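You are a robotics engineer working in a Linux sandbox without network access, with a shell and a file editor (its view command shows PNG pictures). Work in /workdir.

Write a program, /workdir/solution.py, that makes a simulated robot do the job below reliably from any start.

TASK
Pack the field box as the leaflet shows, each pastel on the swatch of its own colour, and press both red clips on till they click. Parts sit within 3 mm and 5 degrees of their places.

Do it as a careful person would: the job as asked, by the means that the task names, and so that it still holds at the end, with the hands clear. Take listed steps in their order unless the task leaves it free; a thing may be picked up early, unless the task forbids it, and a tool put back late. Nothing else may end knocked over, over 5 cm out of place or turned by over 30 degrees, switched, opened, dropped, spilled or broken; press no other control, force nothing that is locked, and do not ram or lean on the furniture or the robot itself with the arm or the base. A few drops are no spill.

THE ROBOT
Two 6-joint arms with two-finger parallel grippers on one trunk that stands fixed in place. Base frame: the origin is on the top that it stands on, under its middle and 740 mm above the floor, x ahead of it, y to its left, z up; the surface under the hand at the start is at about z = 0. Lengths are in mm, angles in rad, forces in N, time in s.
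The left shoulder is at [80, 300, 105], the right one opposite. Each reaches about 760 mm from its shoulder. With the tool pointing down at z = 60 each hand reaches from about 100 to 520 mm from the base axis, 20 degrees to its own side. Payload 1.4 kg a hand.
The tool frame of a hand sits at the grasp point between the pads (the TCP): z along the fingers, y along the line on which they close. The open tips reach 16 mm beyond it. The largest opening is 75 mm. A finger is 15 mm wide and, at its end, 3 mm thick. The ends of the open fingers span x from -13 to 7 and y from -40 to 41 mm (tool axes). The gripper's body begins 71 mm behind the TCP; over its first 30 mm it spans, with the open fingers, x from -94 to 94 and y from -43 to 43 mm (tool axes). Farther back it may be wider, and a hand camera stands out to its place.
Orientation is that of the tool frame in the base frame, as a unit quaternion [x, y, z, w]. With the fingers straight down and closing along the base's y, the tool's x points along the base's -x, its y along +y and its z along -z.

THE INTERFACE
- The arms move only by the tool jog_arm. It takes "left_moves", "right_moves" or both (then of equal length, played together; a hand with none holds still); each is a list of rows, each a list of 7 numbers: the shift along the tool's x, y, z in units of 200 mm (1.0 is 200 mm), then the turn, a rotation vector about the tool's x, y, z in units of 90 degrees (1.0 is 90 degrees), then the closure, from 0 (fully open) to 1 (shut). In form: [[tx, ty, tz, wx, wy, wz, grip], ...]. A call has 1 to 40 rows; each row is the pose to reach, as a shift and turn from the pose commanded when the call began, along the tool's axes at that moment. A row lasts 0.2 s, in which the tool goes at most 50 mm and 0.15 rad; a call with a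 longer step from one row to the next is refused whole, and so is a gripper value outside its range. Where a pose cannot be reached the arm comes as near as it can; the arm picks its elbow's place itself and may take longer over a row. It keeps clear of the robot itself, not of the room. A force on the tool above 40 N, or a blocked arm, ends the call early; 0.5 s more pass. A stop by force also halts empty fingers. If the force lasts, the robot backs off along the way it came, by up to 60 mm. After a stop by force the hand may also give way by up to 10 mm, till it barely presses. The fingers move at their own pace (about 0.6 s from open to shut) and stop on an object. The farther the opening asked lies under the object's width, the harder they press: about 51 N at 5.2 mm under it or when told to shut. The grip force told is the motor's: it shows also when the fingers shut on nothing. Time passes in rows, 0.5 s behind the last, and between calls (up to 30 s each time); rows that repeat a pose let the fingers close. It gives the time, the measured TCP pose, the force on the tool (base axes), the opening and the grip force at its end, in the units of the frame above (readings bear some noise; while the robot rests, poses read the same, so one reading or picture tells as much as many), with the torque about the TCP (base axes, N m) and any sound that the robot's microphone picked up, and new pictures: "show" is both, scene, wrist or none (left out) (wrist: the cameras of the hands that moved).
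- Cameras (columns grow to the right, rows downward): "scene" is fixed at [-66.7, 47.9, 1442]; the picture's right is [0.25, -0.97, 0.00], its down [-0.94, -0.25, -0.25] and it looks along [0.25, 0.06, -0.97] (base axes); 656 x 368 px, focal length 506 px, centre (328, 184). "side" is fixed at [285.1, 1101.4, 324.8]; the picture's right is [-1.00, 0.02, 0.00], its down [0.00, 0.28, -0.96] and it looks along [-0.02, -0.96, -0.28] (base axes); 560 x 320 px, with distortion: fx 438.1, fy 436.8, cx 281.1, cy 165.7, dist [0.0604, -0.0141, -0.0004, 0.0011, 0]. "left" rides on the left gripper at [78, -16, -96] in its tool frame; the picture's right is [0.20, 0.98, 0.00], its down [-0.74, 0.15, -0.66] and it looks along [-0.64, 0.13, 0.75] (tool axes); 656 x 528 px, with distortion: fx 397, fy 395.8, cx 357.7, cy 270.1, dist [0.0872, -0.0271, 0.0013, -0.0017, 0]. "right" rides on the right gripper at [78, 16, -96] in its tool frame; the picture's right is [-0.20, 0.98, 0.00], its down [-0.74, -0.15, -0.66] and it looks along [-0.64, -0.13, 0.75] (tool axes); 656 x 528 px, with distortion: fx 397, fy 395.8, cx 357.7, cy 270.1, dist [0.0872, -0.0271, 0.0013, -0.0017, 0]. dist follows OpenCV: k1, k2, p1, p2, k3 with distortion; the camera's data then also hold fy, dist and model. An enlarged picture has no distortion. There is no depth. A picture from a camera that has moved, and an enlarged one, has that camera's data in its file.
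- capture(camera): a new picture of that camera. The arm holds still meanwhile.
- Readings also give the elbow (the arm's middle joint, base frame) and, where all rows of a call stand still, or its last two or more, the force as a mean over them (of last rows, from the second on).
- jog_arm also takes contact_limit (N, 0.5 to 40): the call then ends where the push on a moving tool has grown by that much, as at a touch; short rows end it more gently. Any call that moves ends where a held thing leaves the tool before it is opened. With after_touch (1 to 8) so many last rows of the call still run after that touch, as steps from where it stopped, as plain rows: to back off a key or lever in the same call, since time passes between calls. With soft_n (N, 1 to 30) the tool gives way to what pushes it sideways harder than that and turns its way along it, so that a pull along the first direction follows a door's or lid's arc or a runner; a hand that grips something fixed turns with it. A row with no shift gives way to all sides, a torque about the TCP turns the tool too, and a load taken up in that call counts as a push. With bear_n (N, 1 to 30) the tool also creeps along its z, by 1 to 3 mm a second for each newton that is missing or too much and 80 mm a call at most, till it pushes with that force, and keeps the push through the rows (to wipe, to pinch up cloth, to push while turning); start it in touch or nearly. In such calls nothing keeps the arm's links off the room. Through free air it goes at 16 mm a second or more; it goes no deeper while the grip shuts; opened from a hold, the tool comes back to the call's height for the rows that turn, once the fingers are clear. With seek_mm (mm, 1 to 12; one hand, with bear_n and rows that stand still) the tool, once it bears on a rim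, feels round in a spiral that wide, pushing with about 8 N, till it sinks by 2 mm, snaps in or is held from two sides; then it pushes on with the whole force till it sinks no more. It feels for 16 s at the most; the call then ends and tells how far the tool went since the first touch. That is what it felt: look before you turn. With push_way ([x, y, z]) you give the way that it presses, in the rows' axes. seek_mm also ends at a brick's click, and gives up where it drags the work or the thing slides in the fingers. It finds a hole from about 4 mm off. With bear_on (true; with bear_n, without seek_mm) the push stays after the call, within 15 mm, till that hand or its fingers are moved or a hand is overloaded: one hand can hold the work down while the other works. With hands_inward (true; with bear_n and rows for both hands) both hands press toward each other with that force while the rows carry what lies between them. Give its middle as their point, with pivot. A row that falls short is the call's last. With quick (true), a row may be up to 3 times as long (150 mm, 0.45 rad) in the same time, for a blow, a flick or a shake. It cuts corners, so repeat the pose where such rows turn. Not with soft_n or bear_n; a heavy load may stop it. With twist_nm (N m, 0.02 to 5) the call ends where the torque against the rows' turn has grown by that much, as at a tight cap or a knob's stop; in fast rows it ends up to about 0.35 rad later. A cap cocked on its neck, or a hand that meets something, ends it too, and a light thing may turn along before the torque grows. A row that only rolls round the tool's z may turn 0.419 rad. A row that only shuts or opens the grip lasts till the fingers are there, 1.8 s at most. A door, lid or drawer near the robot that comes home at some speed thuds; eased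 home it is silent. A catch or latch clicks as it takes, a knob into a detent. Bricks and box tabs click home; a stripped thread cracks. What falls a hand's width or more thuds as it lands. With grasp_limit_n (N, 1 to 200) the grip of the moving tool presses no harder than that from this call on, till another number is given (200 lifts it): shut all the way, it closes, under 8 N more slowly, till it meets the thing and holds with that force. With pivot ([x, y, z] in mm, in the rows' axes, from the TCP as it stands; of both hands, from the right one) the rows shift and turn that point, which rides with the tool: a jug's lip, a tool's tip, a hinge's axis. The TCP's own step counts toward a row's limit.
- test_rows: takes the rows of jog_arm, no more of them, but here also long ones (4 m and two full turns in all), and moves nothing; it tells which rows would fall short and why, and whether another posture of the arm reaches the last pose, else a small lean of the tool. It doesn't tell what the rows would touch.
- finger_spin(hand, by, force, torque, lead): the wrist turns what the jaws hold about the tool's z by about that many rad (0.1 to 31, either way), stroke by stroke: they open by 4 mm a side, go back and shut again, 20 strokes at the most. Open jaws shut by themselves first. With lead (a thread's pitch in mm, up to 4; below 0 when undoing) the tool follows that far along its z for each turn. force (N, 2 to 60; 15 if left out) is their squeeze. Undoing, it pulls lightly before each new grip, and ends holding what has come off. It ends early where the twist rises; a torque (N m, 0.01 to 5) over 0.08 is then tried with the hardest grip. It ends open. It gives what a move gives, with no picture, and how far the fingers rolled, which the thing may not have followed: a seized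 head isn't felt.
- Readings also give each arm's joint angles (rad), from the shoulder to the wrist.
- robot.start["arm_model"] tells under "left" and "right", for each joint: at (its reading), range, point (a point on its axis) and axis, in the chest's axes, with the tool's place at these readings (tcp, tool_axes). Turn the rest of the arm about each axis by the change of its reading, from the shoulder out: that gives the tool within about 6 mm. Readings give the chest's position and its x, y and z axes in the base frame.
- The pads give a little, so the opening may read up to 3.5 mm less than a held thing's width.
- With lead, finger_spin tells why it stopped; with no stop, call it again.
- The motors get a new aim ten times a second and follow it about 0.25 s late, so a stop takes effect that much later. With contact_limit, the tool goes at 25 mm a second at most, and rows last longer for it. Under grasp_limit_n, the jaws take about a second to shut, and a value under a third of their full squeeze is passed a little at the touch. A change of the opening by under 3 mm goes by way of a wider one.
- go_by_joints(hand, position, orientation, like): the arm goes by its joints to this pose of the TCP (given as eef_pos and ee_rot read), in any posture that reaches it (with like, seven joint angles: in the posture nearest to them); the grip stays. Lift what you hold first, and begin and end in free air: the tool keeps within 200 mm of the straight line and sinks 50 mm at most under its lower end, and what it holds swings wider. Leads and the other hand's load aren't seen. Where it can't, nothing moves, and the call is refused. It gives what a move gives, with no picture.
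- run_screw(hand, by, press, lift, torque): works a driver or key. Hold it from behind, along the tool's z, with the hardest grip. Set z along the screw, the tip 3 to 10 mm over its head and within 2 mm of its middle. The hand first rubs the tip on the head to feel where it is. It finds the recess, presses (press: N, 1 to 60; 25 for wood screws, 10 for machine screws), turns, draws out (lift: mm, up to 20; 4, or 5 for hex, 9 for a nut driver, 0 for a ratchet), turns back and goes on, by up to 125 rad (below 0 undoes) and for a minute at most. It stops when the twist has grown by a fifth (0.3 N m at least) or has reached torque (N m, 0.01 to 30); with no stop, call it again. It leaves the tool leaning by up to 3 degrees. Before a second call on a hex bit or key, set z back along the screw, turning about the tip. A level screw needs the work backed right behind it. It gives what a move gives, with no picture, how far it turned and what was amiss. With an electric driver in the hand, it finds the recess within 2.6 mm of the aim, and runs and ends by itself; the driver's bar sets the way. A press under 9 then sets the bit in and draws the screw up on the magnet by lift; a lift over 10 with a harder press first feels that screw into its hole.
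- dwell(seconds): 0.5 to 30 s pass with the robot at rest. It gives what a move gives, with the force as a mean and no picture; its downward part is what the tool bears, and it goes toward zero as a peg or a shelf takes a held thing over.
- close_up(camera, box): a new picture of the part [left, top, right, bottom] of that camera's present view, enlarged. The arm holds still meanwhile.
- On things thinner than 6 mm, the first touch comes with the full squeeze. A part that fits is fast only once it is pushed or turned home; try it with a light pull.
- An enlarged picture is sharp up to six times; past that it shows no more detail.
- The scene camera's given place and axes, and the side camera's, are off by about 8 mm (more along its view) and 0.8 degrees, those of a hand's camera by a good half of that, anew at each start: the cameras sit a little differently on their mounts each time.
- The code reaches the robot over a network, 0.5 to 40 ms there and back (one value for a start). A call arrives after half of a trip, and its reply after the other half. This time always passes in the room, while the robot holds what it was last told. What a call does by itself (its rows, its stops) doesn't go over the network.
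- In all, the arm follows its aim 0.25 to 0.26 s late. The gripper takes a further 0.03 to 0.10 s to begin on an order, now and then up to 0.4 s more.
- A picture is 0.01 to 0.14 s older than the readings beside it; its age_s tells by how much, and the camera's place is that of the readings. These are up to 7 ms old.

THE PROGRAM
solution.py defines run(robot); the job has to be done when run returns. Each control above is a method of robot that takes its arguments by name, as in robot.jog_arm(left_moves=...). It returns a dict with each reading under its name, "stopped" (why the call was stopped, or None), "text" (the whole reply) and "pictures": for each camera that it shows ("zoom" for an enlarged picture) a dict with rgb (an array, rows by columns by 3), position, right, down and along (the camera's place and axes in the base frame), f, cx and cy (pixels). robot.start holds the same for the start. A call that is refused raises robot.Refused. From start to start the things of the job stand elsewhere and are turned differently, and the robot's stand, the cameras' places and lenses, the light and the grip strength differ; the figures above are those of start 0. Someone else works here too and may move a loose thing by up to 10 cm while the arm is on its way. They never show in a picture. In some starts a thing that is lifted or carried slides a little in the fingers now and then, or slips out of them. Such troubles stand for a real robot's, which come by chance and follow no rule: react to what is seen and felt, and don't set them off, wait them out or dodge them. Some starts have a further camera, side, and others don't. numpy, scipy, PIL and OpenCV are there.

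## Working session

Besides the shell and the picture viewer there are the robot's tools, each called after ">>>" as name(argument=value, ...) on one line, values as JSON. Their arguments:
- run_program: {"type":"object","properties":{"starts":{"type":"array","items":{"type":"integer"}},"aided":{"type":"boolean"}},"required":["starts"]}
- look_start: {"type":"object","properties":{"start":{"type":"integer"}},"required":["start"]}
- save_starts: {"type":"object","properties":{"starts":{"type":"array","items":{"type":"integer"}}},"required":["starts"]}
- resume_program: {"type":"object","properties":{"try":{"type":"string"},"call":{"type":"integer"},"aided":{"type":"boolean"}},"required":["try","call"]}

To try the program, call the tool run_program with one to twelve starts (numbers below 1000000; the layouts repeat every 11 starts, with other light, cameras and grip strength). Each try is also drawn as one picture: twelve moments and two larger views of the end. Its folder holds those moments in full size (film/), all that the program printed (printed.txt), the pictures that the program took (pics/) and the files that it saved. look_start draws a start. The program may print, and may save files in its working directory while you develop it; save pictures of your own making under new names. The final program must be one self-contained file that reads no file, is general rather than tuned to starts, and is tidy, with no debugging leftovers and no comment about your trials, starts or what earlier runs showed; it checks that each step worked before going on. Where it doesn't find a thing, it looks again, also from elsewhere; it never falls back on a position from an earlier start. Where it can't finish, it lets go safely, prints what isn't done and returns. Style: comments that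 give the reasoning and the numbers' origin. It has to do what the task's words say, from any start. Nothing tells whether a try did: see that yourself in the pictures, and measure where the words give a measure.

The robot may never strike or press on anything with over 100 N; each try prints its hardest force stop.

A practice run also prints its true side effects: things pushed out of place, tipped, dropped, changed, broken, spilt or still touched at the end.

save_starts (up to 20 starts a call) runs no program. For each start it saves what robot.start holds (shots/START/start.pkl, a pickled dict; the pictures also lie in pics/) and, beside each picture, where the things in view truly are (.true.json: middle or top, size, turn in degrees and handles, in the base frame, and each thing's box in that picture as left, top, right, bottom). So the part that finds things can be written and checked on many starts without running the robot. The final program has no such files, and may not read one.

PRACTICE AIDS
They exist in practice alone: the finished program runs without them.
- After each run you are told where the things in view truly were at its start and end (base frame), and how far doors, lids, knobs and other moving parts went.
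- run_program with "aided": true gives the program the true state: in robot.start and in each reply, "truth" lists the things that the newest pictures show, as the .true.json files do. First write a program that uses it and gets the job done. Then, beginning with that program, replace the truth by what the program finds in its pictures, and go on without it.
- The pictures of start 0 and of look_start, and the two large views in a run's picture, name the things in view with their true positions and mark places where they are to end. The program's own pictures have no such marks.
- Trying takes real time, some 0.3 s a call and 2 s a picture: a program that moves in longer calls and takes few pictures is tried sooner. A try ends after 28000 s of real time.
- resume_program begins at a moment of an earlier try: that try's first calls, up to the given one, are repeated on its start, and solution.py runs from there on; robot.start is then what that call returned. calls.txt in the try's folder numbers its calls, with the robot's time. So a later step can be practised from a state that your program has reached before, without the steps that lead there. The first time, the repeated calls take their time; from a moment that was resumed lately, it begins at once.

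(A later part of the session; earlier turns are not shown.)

View /workdir/v/r.png

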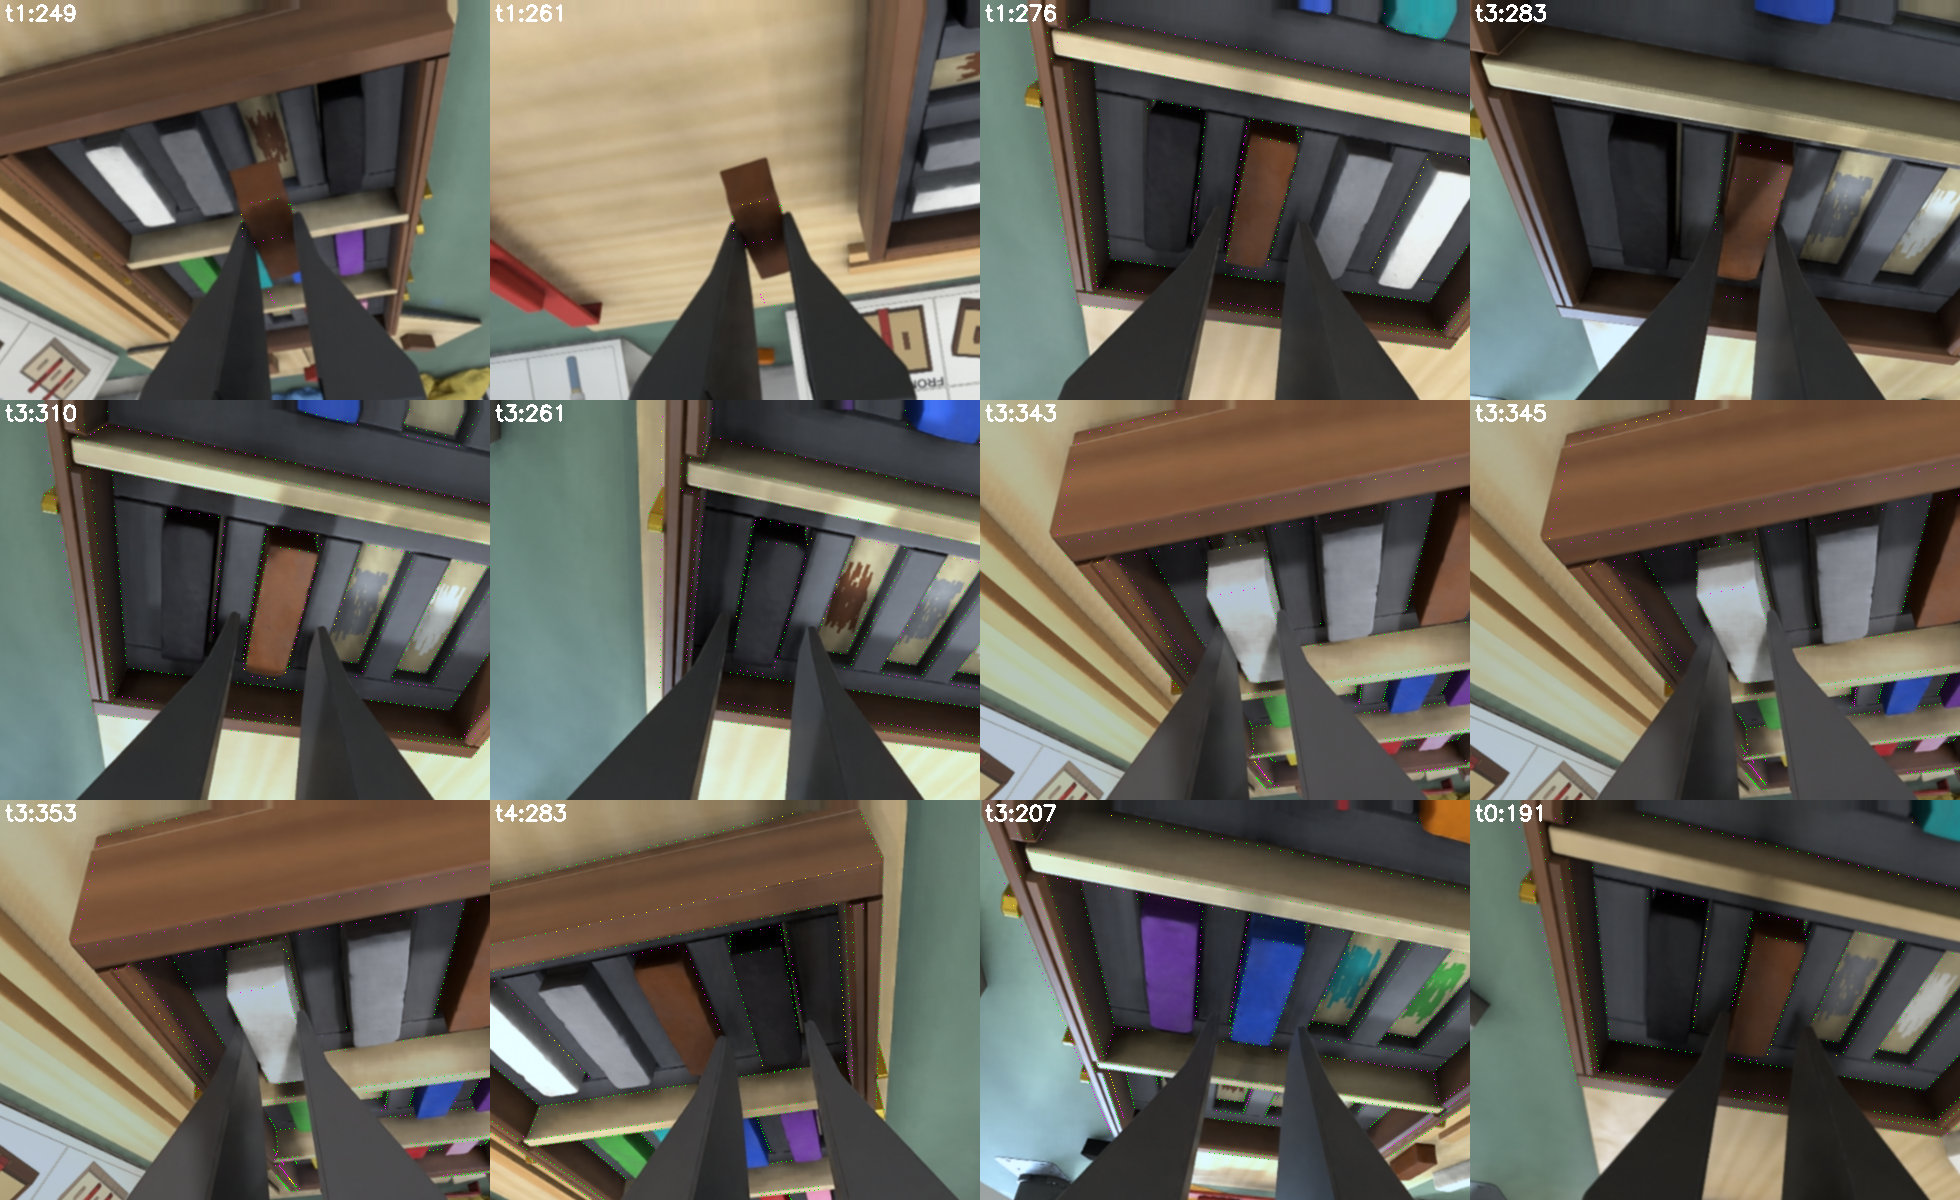

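```bash
cd /workdir; ls; ls src dev; wc -l src/*.py; cat build.sh env.sh
```

```text
__pycache__
build.sh
dev
env.sh
mont.py
pics
runs
shots
solution.py
src
start0
v
dev:
ba.py
e1.py
e2.py
e3.py
e4.py
e5.py
ed.py
fit0.py
hook.py
k0.py
kin.py
lib.py
mv.py
ov.sh
replay.py
rf.py
rr.py
t1.py
t10.py
t11.py
t12.py
t13.py
t14.py
t15.py
t16.py
t17.py
t18.py
t19.py
t2.py
t20.py
t21.py
t22.py
t23.py
t24.py
t25.py
t26.py
t27.py
t28.py
t29.py
t3.py
t30.py
t4.py
t5.py
t6.py
t7.py
t8.py
t9.py
tr.sh
vis0.py
x1.py
x2.py

src:
a_geom.py
b_kit.py
c_fit.py
d_find.py
e_arm.py
f_plan.py
g_job.py
h_work.py
   85 src/a_geom.py
  152 src/b_kit.py
  250 src/c_fit.py
  262 src/d_find.py
  240 src/e_arm.py
  167 src/f_plan.py
  161 src/g_job.py
  254 src/h_work.py
 1571 total
#!/bin/bash
# build.sh [python line]  -> dev build ; build.sh final -> clean build
cd /workdir
if [ "$1" = final ]; then cat src/*.py > solution.py; else (cat src/*.py dev/hook.py; echo "$1") > solution.py; fi
python3 -m py_compile solution.py && wc -l solution.py
export MALLOC_TRIM_THRESHOLD_=1000000000 MALLOC_MMAP_THRESHOLD_=1000000000 OPENBLAS_NUM_THREADS=1
```

```bash
cd /workdir; cat src/a_geom.py src/b_kit.py
```

```text
"""Pack the field box: two dividers, twelve pastels, three covers, two clips.

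The scene camera tells roughly where everything lies. The arms' readings are some degrees
off, so each arm is first calibrated on the box, and every grasp and every insertion is then
steered by fitting block models of the parts to the edges in that hand's own picture.
Lengths are in mm, angles in rad unless a name or call says degrees.
"""
import itertools

import cv2
import numpy as np
from scipy.optimize import least_squares, linear_sum_assignment
from scipy.spatial import ConvexHull
from scipy.spatial.transform import Rotation


class Setback(Exception):
    """A step did not work; the scene is looked at anew and the step tried again."""


# ---------------------------------------------------------------- poses (4 x 4 matrices)

def rot(vector):
    return cv2.Rodrigues(np.asarray(vector, float))[0]


def rotvec(R):
    return Rotation.from_matrix(R).as_rotvec()


def pose(place=(0, 0, 0), R=np.eye(3)):
    T = np.eye(4)
    T[:3, :3], T[:3, 3] = R, place
    return T


def turn(x=0, y=0, z=0):
    """A pure turn, given as a rotation vector in degrees."""
    return pose(R=rot(np.radians([x, y, z])))


def inv(T):
    return pose(-T[:3, :3].T @ T[:3, 3], T[:3, :3].T)


def apply(T, points):
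    return np.asarray(points, float) @ T[:3, :3].T + T[:3, 3]


def nudge(step):
    """The pose for six numbers: a shift, then a rotation vector."""
    return pose(step[:3], rot(step[3:]))


def gap(A, B):
    """The six numbers that lead from A to B, in A's axes."""
    D = inv(A) @ B
    return np.r_[D[:3, 3], rotvec(D[:3, :3])]


def spread(x, y, z, roll, pitch, yaw):
    """Standard deviations of a pose, given in mm and degrees."""
    return np.r_[x, y, z, np.radians([roll, pitch, yaw])]


def unit(v):
    return v / (np.linalg.norm(v, axis=-1, keepdims=True) + 1e-9)


def grid(*axes):
    return np.stack(np.meshgrid(*axes, indexing='ij'), -1).reshape(-1, len(axes))


def heading(T):
    return np.degrees(np.arctan2(T[1, 0], T[0, 0]))


def levelled(T, like):
    """T's place and heading, with the height and tilt of another pose."""
    return pose((*(T - like)[:2, 3], 0)) @ like @ turn(z=heading(T) - heading(like))


DOWN = turn(y=180)      # the tool with its fingers straight down, closing along y


# ---------------------------------------------------------------- the kit
# Every part is a stack of blocks with its origin in the middle of its underside and x along
# its length. Sizes and colours (sRGB, on a face that looks up) were measured in close-ups.

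WALNUT, FOAM, PAPER = (119, 91, 77), (87, 89, 95), (145, 133, 110)
BRASS, PLYWOOD, LIME = (180, 140, 55), (185, 164, 127), (209, 190, 156)
LINING, CLIP_RED, FINGER_GREY = (38, 38, 40), (156, 62, 59), (52, 52, 52)
BOARD, BOARD_TOP = (170, 150, 116), 8           # the board that most of the kit lies on
PALETTE = {                                     # in the leaflet's order, bay after bay
    'pink': (212, 141, 173), 'red': (186, 50, 56), 'orange': (196, 114, 49),
    'yellow': (212, 186, 50), 'purple': (110, 65, 154), 'blue': (47, 83, 187),
    'teal': (41, 146, 151), 'green': (71, 138, 69), 'black': (41, 41, 44),
    'brown': (107, 70, 51), 'grey': (133, 134, 140), 'white': (218, 218, 215)}

BAY, ROW = 92, 33                               # pitch of the bays (x) and of the pockets (y)
FLOOR, SWATCH, FOAM_TOP, RIM = 8, 12.3, 19.8, 39.8      # heights in the box
POCKETS = grid([-BAY, 0, BAY], ROW * (np.arange(4) - 1.5))


def block(x, y, z, colour, radius=0.3):
    """Low corner, high corner, colour, edge radius. A lone number spans both sides of 0."""
    x, y = ((-v, v) if np.isscalar(v) else sorted(v) for v in (x, y))
    return (x[0], y[0], z[0], x[1], y[1], z[1], *colour, radius)


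def box_blocks():
    """The empty box. Its lead-in chamfers (1.5 wide, 3 deep) are modelled as steps."""
    blocks = [block(144, 84, (0, FLOOR), WALNUT)]
    for s in (-1, 1):
        blocks += [block((s * 134.8, s * 144), 84, (FLOOR, RIM - 3), WALNUT),
                   block((s * 136.3, s * 144), 84, (FLOOR, RIM), WALNUT),
                   block(136.3, (s * 79.3, s * 84), (FLOOR, RIM), WALNUT)]
        for x, u in grid([-BAY / 2, BAY / 2], [-1, 1]):
            blocks.append(block((x + u * 12.9, x + u * 16.8), (s * 84, s * 88), (20, RIM), BRASS))
    for x in (-BAY, 0, BAY):
        low, high = max(x - 42.6, -134.8), min(x + 42.6, 134.8)
        for s in (-1, 1):
            blocks += [block((low, high), (s * 75, s * 79.3), (FLOOR, RIM - 3), WALNUT),
                       block((low + 1.5, high - 1.5), (s * 76.5, s * 79.3), (FLOOR, RIM), WALNUT),
                       block((x + s * 29.2, low if s < 0 else high), 75, (FLOOR, FOAM_TOP), FOAM)]
        ribs = np.r_[-75, grid(POCKETS[:4, 1], [-9.5, 9.5]).sum(1), 75].reshape(-1, 2)
        blocks += [block((x - 29.2, x + 29.2), rib, (FLOOR, FOAM_TOP), FOAM) for rib in ribs]
        blocks.append(block((x - 30, x + 30), 70, (FLOOR, SWATCH - 0.1), FOAM))
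    blocks += [block((x - 28, x + 28), (y - 8.7, y + 8.7), (FLOOR, SWATCH), PAPER, 0)
               for x, y in POCKETS]
    return np.array(blocks)


def swatch_colour(part):
    """A swatch is a scribble with about a fifth of the paper showing."""
    return 0.8 * part.mark[6:9] + 0.2 * np.array(PAPER)


def pastel_blocks(colour):
    return np.array([block(28, 8.5, (0, 17), colour, 1.5)])


BOX = box_blocks()
DIVIDER = np.array([block(78, 3, (0, 30), LIME, 0.4)])
COVER = np.array([block(73.9, 41.9, (0, 9), LINING, 1.5), block(74, 42, (6, 10), PLYWOOD, 0.5),
                  block(22, 7, (10, 28), WALNUT, 1.5)])
CLIP = np.array([block(88.3, 12, (16, 20), CLIP_RED, 0.8), block(25, 6, (20, 34), CLIP_RED, 1.5)]
                + [block((s * 84.8, s * 88.3), 12, (0, 16), CLIP_RED) for s in (-1, 1)])
RACK = np.array([block(90, 17, (0, 13), BOARD)])        # the rails that a divider stands between
BOX_HULL = np.array([block(144, 84, (0, SWATCH), WALNUT)]       # coarse, for keeping clear
                    + [block((s * 134.8, s * 144), 84, (0, RIM), WALNUT) for s in (-1, 1)]
                    + [block(144, (s * 75, s * 86), (0, RIM), WALNUT) for s in (-1, 1)])


class Part:
    """A thing to be packed, what is known of it, and how it is handled.

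    seat    its pose in the box when packed
    mark    the block whose top face it is searched by
    hold    the block that the fingers hold it by; `tip`: the fingertips' height on it
    along   how far from the middle it may be held, toward the end that the camera is on
    entry   how far above its seat it first meets the box
    """

    def __init__(self, kind, name, blocks, seat, mark, hold, tip, along, entry, force):
        self.kind, self.name, self.blocks, self.seat = kind, name, blocks, seat
        self.mark, self.hold, self.tip, self.along = blocks[mark], blocks[hold], tip, along
        self.entry, self.force = entry, force
        # Held by the ends of its handle, a cover or clip lies across the hand's picture, which
        # then shows both of its ends and both walls. Held by the sides, only one end would show.
        self.side = 90 if kind in ('cover', 'clip') else 0
        self.T = None           # where it lies loose, if that is known
        self.packed = False


KINDS = 'divider', 'pastel', 'cover', 'clip'     # the leaflet's four steps


def kit():
    """All parts in the leaflet's order."""
    def across(x, z):
        return pose((x, 0, z)) @ turn(z=90)
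    # A divider is held off its middle so that the camera sees one end. A pastel is held by its
    # upper half, which stands out of the foam, and gently, being chalk.
    return ([Part('divider', f'divider {k + 1}', DIVIDER, across(x, FLOOR), 0, 0, 15, (24, 32), RIM - FLOOR, 30)
             for k, x in enumerate((-BAY / 2, BAY / 2))]
            + [Part('pastel', f'{name} pastel', pastel_blocks(colour), pose((x, y, SWATCH)), 0, 0, 8,
                    (0, -9, 9, -17, 17), FOAM_TOP - SWATCH, 15)
               for (name, colour), (x, y) in zip(PALETTE.items(), POCKETS)]
            + [Part('cover', f'cover {k + 1}', COVER, across(x, RIM - 10), 2, 2, 13.5, (0,), 10, 30)
               for k, x in enumerate((-BAY, 0, BAY))]
            + [Part('clip', f'clip {k + 1}', CLIP, across(x, RIM - 16), 0, 1, 22.5, (0,), 16, 45)
               for k, x in enumerate((-BAY / 2, BAY / 2))])


def moved(blocks, T):
    """Blocks after a shift and quarter turns."""
    a, b = apply(T, blocks[:, :3]), apply(T, blocks[:, 3:6])
    return np.c_[np.minimum(a, b), np.maximum(a, b), blocks[:, 6:]]


def corners(blocks):
    return np.array([list(itertools.product(*zip(b[:3], b[3:6]))) for b in blocks])


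# The outline of a finger as its camera sees it, from the root over the tip and back along the
# fin: tool x, distance outward from the pad, tool z.
FINGER = np.array([
    (7, 25, -53), (7, 7.9, -13.3), (7, 2.6, 14), (3.1, 2.4, 15.8), (-0.3, 0, 16), (-3.3, 0, 15.3),
    (-6.6, 0, 13.5), (-11.2, 0, 7.1), (-16.1, 0, 2.6), (-20.7, 0.35, -3.3), (-25.6, 0.55, -9),
    (-32, 1.2, -13.6), (-36, 1.3, -20), (-40.7, 1.65, -26), (-46.4, 2, -31.8)])


def finger(points, side, opening):
    return (np.asarray(points, float) + [0, opening / 2, 0]) * [1, side, 1]


def hand_points(opening):
    """Points on the hand's underside, closer together toward the fingertips."""
    slices = [(15.5, -3, 4, 2.6), (13, -7, 7, 3), (7, -11, 7, 4.2), (2.5, -16, 7, 5), (-3, -21, 7, 6),
              (-9, -26, 7, 7), (-14, -32, 7, 8.2), (-20, -36, 7, 11), (-26, -41, 7, 13.5),
              (-32, -47, 7, 16), (-39, -66, 7, 19), (-46, -85, 7, 22), (-55, -90, 7, 25)]
    side = np.vstack([grid(np.linspace(a, b, int((b - a) / 7) + 2), [0, thick], [z]) for z, a, b, thick in slices])
    body = grid(np.linspace(-138, 20, 12), np.linspace(-45, 45, 7), [-68, -105])
    camera = grid([60, 78, 96], [-34, -17, 0, 17, 34], [-80, -115])
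    return np.vstack([finger(side, -1, opening), finger(side, 1, opening), body, camera])


def hand_solids(opening):
    """Convex pieces, as their corners in the tool frame, that block the hand camera's view."""
    tip = np.r_[FINGER[1:10], [(7, 0, 16), (7, 0, -13.3), (-25, 6, -13.3)]]
    root = np.r_[FINGER[:2], FINGER[9:], [(7, 0, -13.3), (7, 0, -60), (7, 25, -60), (-85, 2, -46),
                                          (-85, 25, -55), (-25, 6, -13.3), (-85, 0, -60)]]
    body = grid([-140, -12], [-70, 70], [-58, -150])
    return [finger(p, s, opening) for p in (tip, root) for s in (-1, 1)] + [body]
```

```bash
cd /workdir; cat src/c_fit.py
```

```text
# ---------------------------------------------------------------- fitting models to pictures

class View:
    """A picture without lens distortion, and the pose T of its camera."""

    def __init__(self, image, focal, centre, T, valid, gain=1.0):
        self.focal, self.centre = np.array(focal, float), np.array(centre, float)
        self.T, self.raw, self.valid, self.gain = T, image, valid, gain
        self.image = cv2.GaussianBlur(image / np.float32(gain), (0, 0), 0.7)    # against grain
        self.solids = []        # whatever hides the scene, as half-spaces in the camera's frame

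    @classmethod
    def of(cls, picture, T=None, gain=1.0):
        image = picture['rgb']
        valid = np.ones(image.shape[:2], np.uint8)
        focal = picture['f'], picture.get('fy', picture['f'])
        centre = picture['cx'] - 0.5, picture['cy'] - 0.5       # OpenCV counts pixel middles
        if 'dist' in picture:
            K = np.array([[focal[0], 0, centre[0]], [0, focal[1], centre[1]], [0, 0, 1]])
            maps = cv2.initUndistortRectifyMap(K, np.array(picture['dist'], float), None, K,
                                               valid.shape[::-1], cv2.CV_32FC1)
            image = cv2.remap(image, *maps, cv2.INTER_CUBIC, borderMode=cv2.BORDER_REPLICATE)
            valid = cv2.remap(valid, *maps, cv2.INTER_NEAREST)
        return cls(image, focal, centre, camera_pose(picture) if T is None else T, valid, gain)

    def project(self, points):
        p = apply(inv(self.T), points)
        return p[..., :2] / np.maximum(p[..., 2:], 1) * self.focal + self.centre

    def rays(self, pixels):
        xy = (np.asarray(pixels, float) - self.centre) / self.focal
        return np.concatenate([xy, np.ones_like(xy[..., :1])], -1) @ self.T[:3, :3].T

    def on_level(self, pixels, z):
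        d = self.rays(pixels)
        return self.T[:3, 3] + d * (z - self.T[2, 3]) / np.minimum(d[..., 2:], -1e-3)

    def colours(self, pixels):
        return sample(self.image, pixels)

    def hide(self, T, solids):
        """From now on skip what lies behind these convex pieces, given in the frame T."""
        self.solids += [ConvexHull(apply(inv(self.T) @ T, s)).equations for s in solids]

    def sees(self, points, margin=1.0):
        seen = sample(self.valid, self.project(points), cv2.INTER_NEAREST) > 0
        p = apply(inv(self.T), points)
        for planes in self.solids:
            rate = p @ planes[:, :3].T
            t = (margin - planes[:, 3]) / np.where(abs(rate) < 1e-9, 1e-9, rate)
            enter = np.where(rate < 0, t, 0).max(1)
            seen &= enter > np.where(rate >= 0, t, 1).min(1).clip(max=1)
        return seen & (p[:, 2] > 20)


def camera_pose(picture):
    U, _, V = np.linalg.svd(np.c_[picture['right'], picture['down'], picture['along']])
    return pose(picture['position'], U @ V)


def sample(image, pixels, mode=cv2.INTER_LINEAR):
    """The image's values at any array of pixels; 0 outside of it."""
    pixels = np.asarray(pixels, np.float32)
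    shape = pixels.shape[:-1] + image.shape[2:]
    if not pixels.size:
        return np.zeros(shape, image.dtype)
    rows = pixels.reshape(-1, pixels.shape[-2] if pixels.ndim > 2 else 1, 2)
    return cv2.remap(image, rows, None, mode).reshape(shape)


def cast(blocks, eye, points):
    """For the rays from the eye through the points: the block hit first (-1: none), and
    the colour seen there, with upright faces at 0.6 of a top face's brightness."""
    d = points - eye
    slope = (1 / np.where(abs(d) < 1e-9, 1e-9, d)).T
    depth, which, top = np.full(len(d), np.inf), np.full(len(d), -1), np.zeros(len(d), bool)
    for k, b in enumerate(blocks):
        low, high = (b[:3] - eye)[:, None] * slope, (b[3:6] - eye)[:, None] * slope
        near = np.minimum(low, high)
        enter = near.max(0)
        hit = (enter <= np.maximum(low, high).min(0)) & (enter > 0) & (enter < depth)
        depth[hit], which[hit], top[hit] = enter[hit], k, near[2, hit] == enter[hit]
    return which, blocks[which, 6:9] * np.where(top, 1, 0.6)[:, None]


def likeness(seen, colour):
    """1 where a colour seen could be this one, shaded or with some glare; toward 0 where not."""
    colour = np.asarray(colour, np.float32)
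    hue, tint = (c - c.mean(-1, keepdims=True) for c in (seen, colour))
    level = (seen.mean(-1) + 10) / (colour.mean(-1) + 10)
    shade = level.clip(0.4, 1.4)
    size = np.linalg.norm(tint, axis=-1)
    share = ((hue * tint).sum(-1) / (size ** 2 + 1)).clip(0.55 * shade.clip(max=1), 1.3 * shade)
    off = np.linalg.norm(hue - share[..., None] * tint, axis=-1)
    allowed = 4 + shade * (0.09 * colour.mean(-1) + 0.14 * size)
    return 1 / (1 + (off / allowed) ** 4 + (np.log(level / shade) / 0.35) ** 2)


class Edges:
    """Points on the edges of a model that a view should show, with the colours on both sides."""

    def __init__(self, view, T, points, along, outward, inner, outer):
        keep = view.sees(apply(T, points + outward)) & view.sees(apply(T, points - outward))
        self.view = view
        self.points, self.along, self.outward = points[keep], along[keep], outward[keep]
        self.inner, self.outer = inner[keep], outer[keep]       # outer is nan where not known

    @classmethod
    def of_blocks(cls, view, T, blocks, others=None):
        """The blocks' edges every 3 mm; `others` hide and back them but are not fitted."""
        eye = apply(inv(T), view.T[:3, 3])
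        rows = []
        for k, b in enumerate(blocks):
            for axis in range(3):
                half = (b[3 + axis] - b[axis]) / 2 - b[9] - 1
                count = int(half / 1.5)
                steps = ((np.arange(count) + 0.5) / max(count, 1) * 2 - 1) * half
                rows.append(grid([k], [axis], [-1, 1], [-1, 1], steps))
        k, axis, s1, s2, step = np.vstack(rows).T
        k, axis = k.astype(int), axis.astype(int)
        b, along = blocks[k], np.eye(3)[axis]
        n1, n2 = np.eye(3)[(axis + 1) % 3] * s1[:, None], np.eye(3)[(axis + 2) % 3] * s2[:, None]
        radius = b[:, 9:]
        core = (b[:, :3] + b[:, 3:6]) / 2 + along * step[:, None]
        core += ((b[:, 3:6] - b[:, :3]) / 2 - radius) * (n1 + n2)
        front1, front2 = (((eye - core) * n).sum(1, keepdims=True) > radius for n in (n1, n2))
        outward = unit(np.cross(along, eye - core))
        outward *= np.sign((outward * np.where(front1, n2, n1)).sum(1, keepdims=True))
        # A rounded edge shows at its middle between two faces in view, else at its outline.
        points = core + radius * np.where(front1 & front2, (n1 + n2) / np.sqrt(2), outward)
        keep = (front1 | front2)[:, 0]
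        keep[keep] = view.sees(apply(T, points[keep]))
        k, points, along, outward, radius = (a[keep] for a in (k, points, along, outward, radius))

        scene = blocks if others is None else np.vstack([blocks, others])
        pixel = np.linalg.norm(points - eye, axis=1, keepdims=True) / view.focal[0]
        keep = cast(scene, eye, points - outward * 0.05)[0] == k
        points, along, outward, radius, pixel = (a[keep] for a in (points, along, outward, radius, pixel))
        inner = cast(scene, eye, points - outward * 1.6 * pixel)[1]
        behind, outer = cast(scene, eye, points + outward * (1.6 * pixel + 0.42 * radius))
        keep = (behind < 0) | (np.linalg.norm(outer - inner, axis=1) > 20)
        outer[behind < 0] = np.nan
        return cls(view, T, *(a[keep] for a in (points, along, outward, inner, outer)))

    def scan(self, T, reach):
        """Rate the places up to `reach` mm to both sides of each point as its edge (0 to 1)."""
        view, R = self.view, T[:3, :3]
        points = apply(T, self.points)
        self.at = view.project(points)
        tangent = unit(view.project(points + 0.1 * self.along @ R.T) - self.at)
        self.normal = tangent[:, ::-1] * [-1, 1]
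        rate = ((view.project(points + 0.1 * self.outward @ R.T) - self.at) * self.normal).sum(1)
        self.normal *= np.sign(rate)[:, None]
        self.scale = abs(rate) * 10                                     # pixels per mm
        n = int(2 * reach * np.median(self.scale)) + 2
        self.offsets = np.arange(-n, n + 1) / 2                         # half-pixel steps
        line = self.at[:, None] + np.arange(-n - 5, n + 6)[:, None] / 2 * self.normal[:, None]
        seen = sum(view.colours(line + a * tangent[:, None]) for a in (-1.5, 0, 1.5)) / 3
        step = seen[:, 7:-3] - seen[:, 3:-7]
        known = ~np.isnan(self.outer[:, 0])
        self.strength = np.empty(step.shape[:2], np.float32)
        # Between two known colours the step must go the right way; against an unknown
        # background, the inner side must have the part's colour and the outer rather not.
        change = (self.outer - self.inner)[known]
        full = np.linalg.norm(change, axis=1, keepdims=True).clip(40, 110) * 0.3
        self.strength[known] = (step[known] * unit(change)[:, None]).sum(2).clip(0) / full
        like = likeness(seen[~known], self.inner[~known, None])
        self.strength[~known] = (np.linalg.norm(step[~known], axis=2) / 18
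                                 * like[:, :-10] * (1 - 0.5 * like[:, 10:]))
        inside = sample(view.valid, line, cv2.INTER_NEAREST)
        self.strength *= inside[:, :-10] * inside[:, 10:]

    def match(self, T, reach):
        """The plane through the camera and the best edge near each point, and a weight."""
        self.scan(T, reach)
        s, index = self.strength, np.arange(len(self.at))
        peak = (s[:, 1:-1] >= s[:, :-2]) & (s[:, 1:-1] > s[:, 2:])
        near = np.exp(-(self.offsets[1:-1] / (reach * self.scale[:, None] + 1)) ** 2)
        merit = peak * s[:, 1:-1].clip(max=1.5) * near
        k = merit.argmax(1) + 1
        before, best, after = s[index, k - 1], s[index, k], s[index, k + 1]
        offset = self.offsets[k] + ((before - after) / (before - 2 * best + after - 1e-9) / 4).clip(-1, 1)
        rays = self.view.rays(self.at + offset[:, None] * self.normal)
        self.planes = unit(np.cross(rays, self.along @ T[:3, :3].T))
        self.weight = (merit.max(1) > 0) * ((best - 0.2) / 0.6).clip(0, 1)

    def misses(self, T):
        return ((apply(T, self.points) - self.view.T[:3, 3]) * self.planes).sum(1)


class Fit:
    """The pose T of a model that best explains the edges in some views, near a guess.

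    `edges` gives the model's Edges for a view and a pose. `doubt` holds the standard deviations
    of the guess in the model's own axes. `support` is the share of the edges that were found
    where they should be; `sure` is the inverse covariance that the views alone give.
    """

    def __init__(self, views, edges, guess, doubt, start=None, reach=4.0):
        self.T = guess if start is None else start
        self.support, self.count, self.sure = 0.0, 0, np.zeros((6, 6))
        for stage, width in enumerate([reach * 0.7 ** k for k in range(9) if reach * 0.7 ** k > 1] + [0.8]):
            if stage % 3 == 0:
                self.sets = [e for e in (edges(v, self.T) for v in views) if len(e.points) > 3]
                if not self.sets:
                    return
                if stage == 0 and start is None:
                    self.T = self.search(doubt)
            for e in self.sets:
                e.match(self.T, width)
            for _ in range(3):
                self.improve(guess, doubt, width / 2)
        found = np.concatenate([e.weight * (abs(e.misses(self.T)) < 0.5 + 0.7 / e.scale) for e in self.sets])
        self.support, self.count = found.mean(), len(found)

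    def search(self, doubt):
        """Try all shifts and turns in the model's own plane within 2.5 deviations."""
        e = self.sets[0]
        arm = np.linalg.norm(e.points[:, :2], axis=1).max()
        span = 2.5 * doubt[[0, 1, 5]] * [1, 1, arm]
        pitch = max(1.0, span.max() / 9)
        tries = grid(*(np.arange(-(s // pitch), s // pitch + 1) * pitch for s in span)) / [1, 1, arm]
        e.scan(self.T, np.hypot(*span[:2]) + span[2] / 2)
        pick = slice(None, None, len(e.points) // 300 + 1)
        width = int(pitch * np.median(e.scale)) * 2 + 1
        merit = cv2.blur(cv2.dilate(e.strength[pick].clip(max=1), np.ones((1, width))), (width, 1))
        rates = np.c_[e.outward[:, :2], np.cross(e.points, e.outward)[:, 2]] * e.scale[:, None] * 2
        columns = (tries @ rates[pick].T + len(e.offsets) / 2).astype(int).clip(0, len(e.offsets) - 1)
        score = merit[np.arange(len(merit)), columns].mean(1)
        x, y, yaw = tries[(score - 0.004 * ((tries / doubt[[0, 1, 5]]) ** 2).sum(1)).argmax()]
        return self.T @ nudge([x, y, 0, 0, 0, yaw])

    def improve(self, guess, doubt, tolerance):
        """One robust Gauss-Newton step. A point counts as good to 0.7 mm, although it is found
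        far more finely, because neighbours share the model's errors."""
        self.sure, pull = np.zeros((6, 6)), np.zeros(6)
        for e in self.sets:
            miss, normals = e.misses(self.T), e.planes @ self.T[:3, :3]
            J = np.c_[normals, np.cross(e.points, normals)]
            weight = e.weight / (1 + (miss / tolerance) ** 2) / 0.7 ** 2
            self.sure += J.T @ (J * weight[:, None])
            pull -= J.T @ (weight * miss)
        pull += gap(self.T, guess) / doubt ** 2
        self.T = self.T @ nudge(np.linalg.solve(self.sure + np.diag(doubt ** -2.0), pull))


def fit_blocks(views, blocks, guess, doubt, others=None, **options):
    return Fit(views, lambda v, T: Edges.of_blocks(v, T, blocks, others), guess, doubt, **options)
```

```bash
cd /workdir; cat src/d_find.py
```

```text
# ---------------------------------------------------------------- finding parts anywhere

class Plan(View):
    """Pictures from one place, joined and turned into a view straight down on a region."""
    LEVEL = 20          # about the height of the parts' tops
    PIXEL = 1.25        # mm; a divider's top is then five pixels wide

    def __init__(self, views, low, high):
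        eye = views[0].T[:3, 3]
        size = tuple(int(n) for n in (np.array(high) - low) / self.PIXEL)
        focal = (eye[2] - self.LEVEL) / self.PIXEL
        self.T, self.focal = pose(eye) @ turn(x=180), np.array([focal, focal])
        self.centre = np.array([eye[0] - low[0], high[1] - eye[1]]) / self.PIXEL
        image, valid = np.zeros((size[1], size[0], 3), np.uint8), np.zeros(size[::-1], np.uint8)
        rays = self.rays([(0, 0), (1, 0), (0, 1)])
        for v in views:
            K = np.array([[v.focal[0], 0, v.centre[0]], [0, v.focal[1], v.centre[1]], [0, 0, 1]])
            H = K @ v.T[:3, :3].T @ np.c_[rays[1] - rays[0], rays[2] - rays[0], rays[0]]
            inner = cv2.erode(v.valid, np.ones((5, 5)), borderValue=0)
            seen = cv2.warpPerspective(inner, H, size, flags=cv2.WARP_INVERSE_MAP) > 0
            image[seen] = cv2.warpPerspective(v.raw, H, size, flags=cv2.WARP_INVERSE_MAP | cv2.INTER_CUBIC)[seen]
            valid[seen] = 1
        super().__init__(image, self.focal, self.centre, self.T, valid, views[0].gain)
        self.solids = [np.c_[s[:, :3] @ views[0].T[:3, :3].T @ self.T[:3, :3], s[:, 3]] for s in views[0].solids]
        self.grounds = self.bare_ground()
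        if self.grounds[1].any():       # the board serves as the colour reference
            self.image *= np.float32(BOARD / np.median(self.image[self.grounds[1] > 0], 0)).clip(0.6, 1.6)
        self.leaflets, self.known = self.find_leaflets(), np.zeros_like(valid)
        # For 16 directions: how clear an edge runs across it at or next to each pixel, 0 to 15.
        gx, gy = (cv2.Sobel(self.image, cv2.CV_32F, *d, scale=1 / 8) for d in ((1, 0), (0, 1)))
        xx, xy, yy = (cv2.transform(a * b, np.ones((1, 3))) for a, b in ((gx, gx), (gx, gy), (gy, gy)))
        self.across = []
        for angle in np.arange(16) * np.pi / 16:
            c, s = float(np.cos(angle)), float(np.sin(angle))
            power = 3 * (c * c * xx + 2 * c * s * xy + s * s * yy) - 2 * (xx + yy)
            clear = np.sqrt(power.clip(0))
            clear = (16.5 * clear / (clear + 7)).clip(max=15).astype(np.uint8)
            self.across.append(cv2.dilate(clear, np.ones((3, 3))))

    def bare_ground(self):
        """Masks of the two commonest tints within the arms' easy reach: table and board.
        Tints are used since shadows and patches of sun change them little."""
        smooth = cv2.blur(self.image, (3, 3)) + 3
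        tint = (smooth[..., :2] / smooth.sum(2, keepdims=True) * 200).astype(np.uint8)
        rest = (self.valid > 0) & (smooth[..., 1] > 35)
        reach = int(self.project((500, 0, self.LEVEL))[0])
        masks = []
        for _ in range(2):
            counts = cv2.calcHist([tint[:, :reach]], [0, 1], rest[:, :reach].astype(np.uint8), [200, 200], [0, 200] * 2)
            peak = np.array(cv2.minMaxLoc(cv2.GaussianBlur(counts, (0, 0), 1))[3][::-1])
            mask = rest & (np.linalg.norm((tint - peak.astype(np.float32)) / [6, 3.5], axis=2) < 1)
            masks.append((np.linalg.norm(peak - 200 * np.array(BOARD[:2]) / sum(BOARD)), mask))
            rest = rest & ~mask
        return [mask.astype(np.uint8) for _, mask in sorted(masks, key=lambda m: -m[0])]

    def find_leaflets(self):
        """A leaflet is a big patch of white beyond the board, with holes where its pictures are."""
        white = self.image.min(2) > np.maximum(0.82 * self.image.max(2), 112)
        white = cv2.morphologyEx(white & ~(self.grounds[0] | self.grounds[1]), cv2.MORPH_OPEN, np.ones((3, 3)))
        outlines = cv2.findContours(cv2.dilate(white, np.ones((3, 3))), cv2.RETR_EXTERNAL, cv2.CHAIN_APPROX_SIMPLE)[0]
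        mask = np.zeros_like(self.valid)
        for hull in map(cv2.convexHull, outlines):
            if cv2.contourArea(hull) > 5000 and self.on_level(hull.mean((0, 1)), 0)[0] > 300:
                cv2.fillConvexPoly(mask, hull, 1)
        return mask

    def ground_shares(self, points):
        """How many of these points show the bare table, and how many the bare board."""
        pixels = self.project(points)
        return np.array([sample(mask, pixels, cv2.INTER_NEAREST).mean() for mask in self.grounds])

    def even(self, points):
        """Whether no edge runs through these points."""
        pixels = self.project(points)
        return (np.max([sample(m, pixels, cv2.INTER_NEAREST) for m in self.across[::2]], 0) > 7).mean() < 0.04

    def grounded(self, T, blocks):
        """T moved along the line of sight to the height of the ground round the part."""
        table, board = self.ground_shares(apply(T, ring(blocks))) + 0.01
        sight = T[:3, 3] - self.T[:3, 3]
        return pose(sight * (BOARD_TOP * board / (table + board) - T[2, 3]) / sight[2]) @ T

    def rule_out(self, T, blocks):
        """Nothing else is to be found where this thing lies."""
        self.hide(T, corners(blocks))
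        outline = cv2.convexHull(self.project(apply(T, corners(blocks))).reshape(-1, 2).astype(np.int32))
        cv2.fillConvexPoly(self.known, outline, 1)

    def map_clutter(self):
        """Note the big things that are neither ground nor known."""
        other = self.valid & ~(self.grounds[0] | self.grounds[1] | cv2.dilate(self.known, np.ones((5, 5))))
        other = cv2.morphologyEx(other & ~self.leaflets, cv2.MORPH_CLOSE, np.ones((5, 5)))
        other = cv2.morphologyEx(other, cv2.MORPH_OPEN, np.ones((29, 29)))      # stains are smaller
        self.distances = [cv2.distanceTransform((mask == 0).astype(np.uint8), cv2.DIST_L2, 3) * self.PIXEL
                          for mask in (self.leaflets, other)]
        first = np.where(self.leaflets.any(1), self.leaflets.argmax(1), 9999).astype(np.float32)
        first = cv2.erode(first[:, None], np.ones((161, 1)))[:, 0]
        self.feet = self.on_level(np.c_[first, np.arange(len(first))], 0)[:, 0]

    def clutter_gap(self, points):
        """How far points are from that clutter. Leaflets lean back from their lower edge at
        about 57 degrees; anything else, such as a cloth, is taken to be 45 mm high."""
        pixels = self.project(points).clip(0, np.array(self.valid.shape[::-1]) - 1.01)
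        beside_leaflet, beside_any = (sample(d, pixels) for d in self.distances)
        foot = self.feet[pixels[:, 1].astype(int)]
        above_leaflet = 0.545 * points[:, 2] - 0.84 * (points[:, 0] - foot)
        to_leaflet = np.where(beside_leaflet > 0, np.maximum(beside_leaflet, above_leaflet), above_leaflet)
        return np.minimum(to_leaflet - 3, np.maximum(beside_any, points[:, 2] - 45))

    def rectangles(self, top, count):
        """The best places for the top face of this block, as (score, pose) with its part
        standing at z = 4, midway between table and board."""
        level = top[5] + 4
        half = (top[3:5] - top[9] / 3) * self.focal[0] / (self.T[2, 3] - level)
        pad = int(np.hypot(*half)) + 2
        maps = [np.pad(m, pad) for m in self.across]
        rows, columns = self.valid.shape
        best, which = np.zeros((rows, columns), np.uint16), np.zeros((rows, columns), np.uint8)
        angles = np.linspace(0, np.pi, int(min(half[0], 70) * 1.2), endpoint=False)
        for index, angle in enumerate(angles):
            axes = np.array([[np.cos(angle), np.sin(angle)], [-np.sin(angle), np.cos(angle)]])
            pairs = []
            for k in (0, 1):
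                edge = maps[int(round(angle / np.pi * 16) + 8 * k) % 16]
                sides = []
                for sign in (-1, 1):
                    total = np.zeros((rows, columns), np.uint8)
                    for t in np.linspace(-1, 1, 8) * max(half[1 - k] - 3, 0.5):
                        u, v = np.round(pad + sign * half[k] * axes[k] + t * axes[1 - k]).astype(int)
                        total += edge[v:v + rows, u:u + columns]
                    sides.append(total)
                pairs.append(cv2.multiply(*sides, scale=1 / 60))
            score = cv2.multiply(*pairs, dtype=cv2.CV_16U)
            which = cv2.max(which, cv2.compare(score, best, cv2.CMP_GT) & index)
            best = cv2.max(best, score)
        best[cv2.erode(self.leaflets | self.known, np.ones((7, 7))) > 0] = 0
        found = []
        for _ in range(count):
            _, score, _, (u, v) = cv2.minMaxLoc(best)
            cv2.circle(best, (u, v), int(min(half[1], 12)) + 3, 0, -1)
            place = self.on_level((u, v), level) - [0, 0, top[5]]
            found.append(((score / 240 ** 2) ** 0.25, pose(place) @ turn(z=-np.degrees(angles[which[v, u]]))))
        return found


def colour_at(view, T, x, y, z):
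    """The median colour on a patch of a part, or None where it is hidden."""
    points = apply(T, grid(x, y, [z]))
    points = points[view.sees(points)]
    return np.median(view.colours(view.project(points)), 0) if len(points) > 3 else None


def swatch_colours(view, box):
    return [colour_at(view, box, np.linspace(x - 13, x + 13, 9), [y - 3, y, y + 3], SWATCH) for x, y in POCKETS]


def colour_distance(seen, colour):
    """In deviations. Sun and shade change the brightness by some 13 %, the tint by some 5 %."""
    sheen = 15 + 0.3 * np.max(colour, -1, keepdims=True)      # swamps a strong colour's weak channels
    d = np.log(seen + sheen) - np.log(colour + sheen)
    level = d.mean(-1, keepdims=True)
    return np.sqrt((((d - level) / 0.05) ** 2).sum(-1) + (level[..., 0] / 0.13) ** 2)


def surface(view, T, blocks):
    """Points spread over the box that are in view, and the colours that they should show."""
    points = grid(np.arange(-150, 151, 5.3), np.arange(-90, 91, 4.1), [FOAM_TOP])
    points = points[view.sees(apply(T, points), 3)]
    which, colours = cast(blocks, apply(inv(T), view.T[:3, 3]), points)
    return apply(T, points[which >= 0]), colours[which >= 0]


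def camera_gain(view, T):
    """By how much a camera shows the empty box's foam and walls brighter, per colour."""
    points, colours = surface(view, T, BOX)
    plain = (colours == FOAM).all(1) | (colours == WALNUT).all(1)
    return view.gain * np.median(view.colours(view.project(points[plain])) / colours[plain], 0)


def match_box(view, T, blocks, doubt):
    """The pose near T at which the box's colours fit the picture best. Its edges alone would not
    do from afar, since they repeat with the pockets. Random poses are tried, the best kept and
    varied, each time by less; a variation is sized by how far it moves the picture."""
    points, colours = surface(view, T, blocks)
    if len(points) < 50:
        return T
    random = np.random.default_rng(0)
    pick = random.permutation(len(points))[:350]
    points, colours = apply(inv(T), points[pick]), np.log(colours[pick] + 15).astype(np.float32)
    rates = np.array([view.project(apply(T @ nudge(step / 100), points)) - view.project(apply(T, points))
                      for step in np.diag(doubt)]).reshape(6, -1) * 100

    def misfit(image, steps):
        moves = steps * doubt
        placed = points @ Rotation.from_rotvec(moves[:, 3:]).as_matrix().transpose(0, 2, 1) + moves[:, None, :3]
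        d = sample(image, view.project(apply(T, placed))) - colours
        level = d.mean(-1)
        costs = (((d - level[..., None]) / 0.2) ** 2).sum(-1) + ((level - np.median(level, 1)[:, None]) / 0.5) ** 2
        return costs.clip(max=1).mean(1) + 0.001 * (steps ** 2).sum(1)
    best = np.zeros((1, 6))
    for pixels, count in ((1000, 5000), (16, 2000), (11, 1500), (7, 1000), (4, 600), (2, 400)):
        shape = np.linalg.inv(rates @ rates.T / len(points) / (pixels / 2) ** 2 + np.eye(6))
        steps = np.resize(best, (count, 6)) + random.multivariate_normal(np.zeros(6), shape, count)
        image = np.log(cv2.GaussianBlur(view.image, (0, 0), min(pixels / 4, 4)) + 15)
        costs = np.concatenate([misfit(image, some) for some in np.split(steps, count // 50)])
        best = steps[np.argsort(costs)[:count // 50]]
    return T @ nudge(best[0] * doubt)


def footprint(blocks, margin, step=6.0):
    """Points that cover the ground under these blocks and a margin round them."""
    low, high = blocks[:, :2].min(0) - margin, blocks[:, 3:5].max(0) + margin
    return grid(*(np.linspace(a, b, int((b - a) / step) + 2) for a, b in zip(low, high)), [0])


def ring(blocks):
    points = footprint(blocks, 16)
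    return points[(abs(points[:, :2]) > blocks[:, 3:5].max(0) + 7).any(1)]


def sightings(plan, parts):
    """Where the plan shows these parts of one kind: a pose or None for each."""
    model = parts[0]
    x, y, z = model.mark[3:6]
    patch = grid(np.linspace(5 - x, x - 5, 9), np.linspace(-1, 1, 3) * max(y - 5, 1), [z])
    surround = ring(model.blocks)
    colours = np.array([p.mark[6:9] for p in parts])
    found = []
    for shape, T in plan.rectangles(model.mark, 250 if model.kind in ('pastel', 'cover') else 60):
        seen = plan.colours(plan.project(apply(T, patch)))
        colour = np.median(seen, 0)
        # A part is of one colour all over, which tells it from swatches and print, and it has
        # bare ground round it, which tells it from pictures on the leaflets and from the box.
        mottle = np.percentile(np.linalg.norm(seen - colour, axis=1), 75) / (0.06 * colour.max() + 5)
        bare = plan.ground_shares(apply(T, surround)).sum()
        cost = 8 * (1 - shape) + 1.5 * mottle + 8 * max(0.55 - bare, 0)
        if cost + colour_distance(colour, colours).min() < 9 and plan.sees(apply(T, patch)).mean() > 0.4:
            found.append((cost, colour, T))
    found.sort(key=lambda f: f[0] + colour_distance(f[1], colours).min())
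    kept = []
    for cost, colour, T in found[:3 * len(parts) + 6]:
        blocks = pastel_blocks(colour) if model.kind == 'pastel' else model.blocks
        fit = fit_blocks([plan], blocks, plan.grounded(T, blocks), spread(2.5, 2, 1, 2, 3, 3), reach=3)
        kept.append((cost + 8 * (1 - fit.support), colour, fit.T))
    kept.sort(key=lambda f: f[0] + colour_distance(f[1], colours).min())
    apart = []
    for cost, colour, T in kept:
        size = model.blocks[:, 3:5].max(0) * [1.7, 1.5] + [0, 3]
        if all((abs(apply(inv(other), T[:3, 3])[:2]) > size).any() for _, _, other in apart):
            apart.append((cost, colour, T))
    costs = np.array([cost + colour_distance(colour, colours) for cost, colour, _ in apart]).reshape(-1, len(parts))
    for column, part in enumerate(parts):       # parts that look alike keep their places
        for row, (_, _, T) in enumerate(apart):
            costs[row, column] -= 0.2 * (part.T is not None and np.linalg.norm(gap(part.T, T)[:3]) < 20)
    costs = np.vstack([costs, np.full((len(parts),) * 2, 11.0)])        # rows for "not seen"
    rows, columns = linear_sum_assignment(costs)
    poses = [None] * len(parts)
    for row, column in zip(rows, columns):
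        poses[column] = apart[row][2] if row < len(apart) else None
    return poses
```

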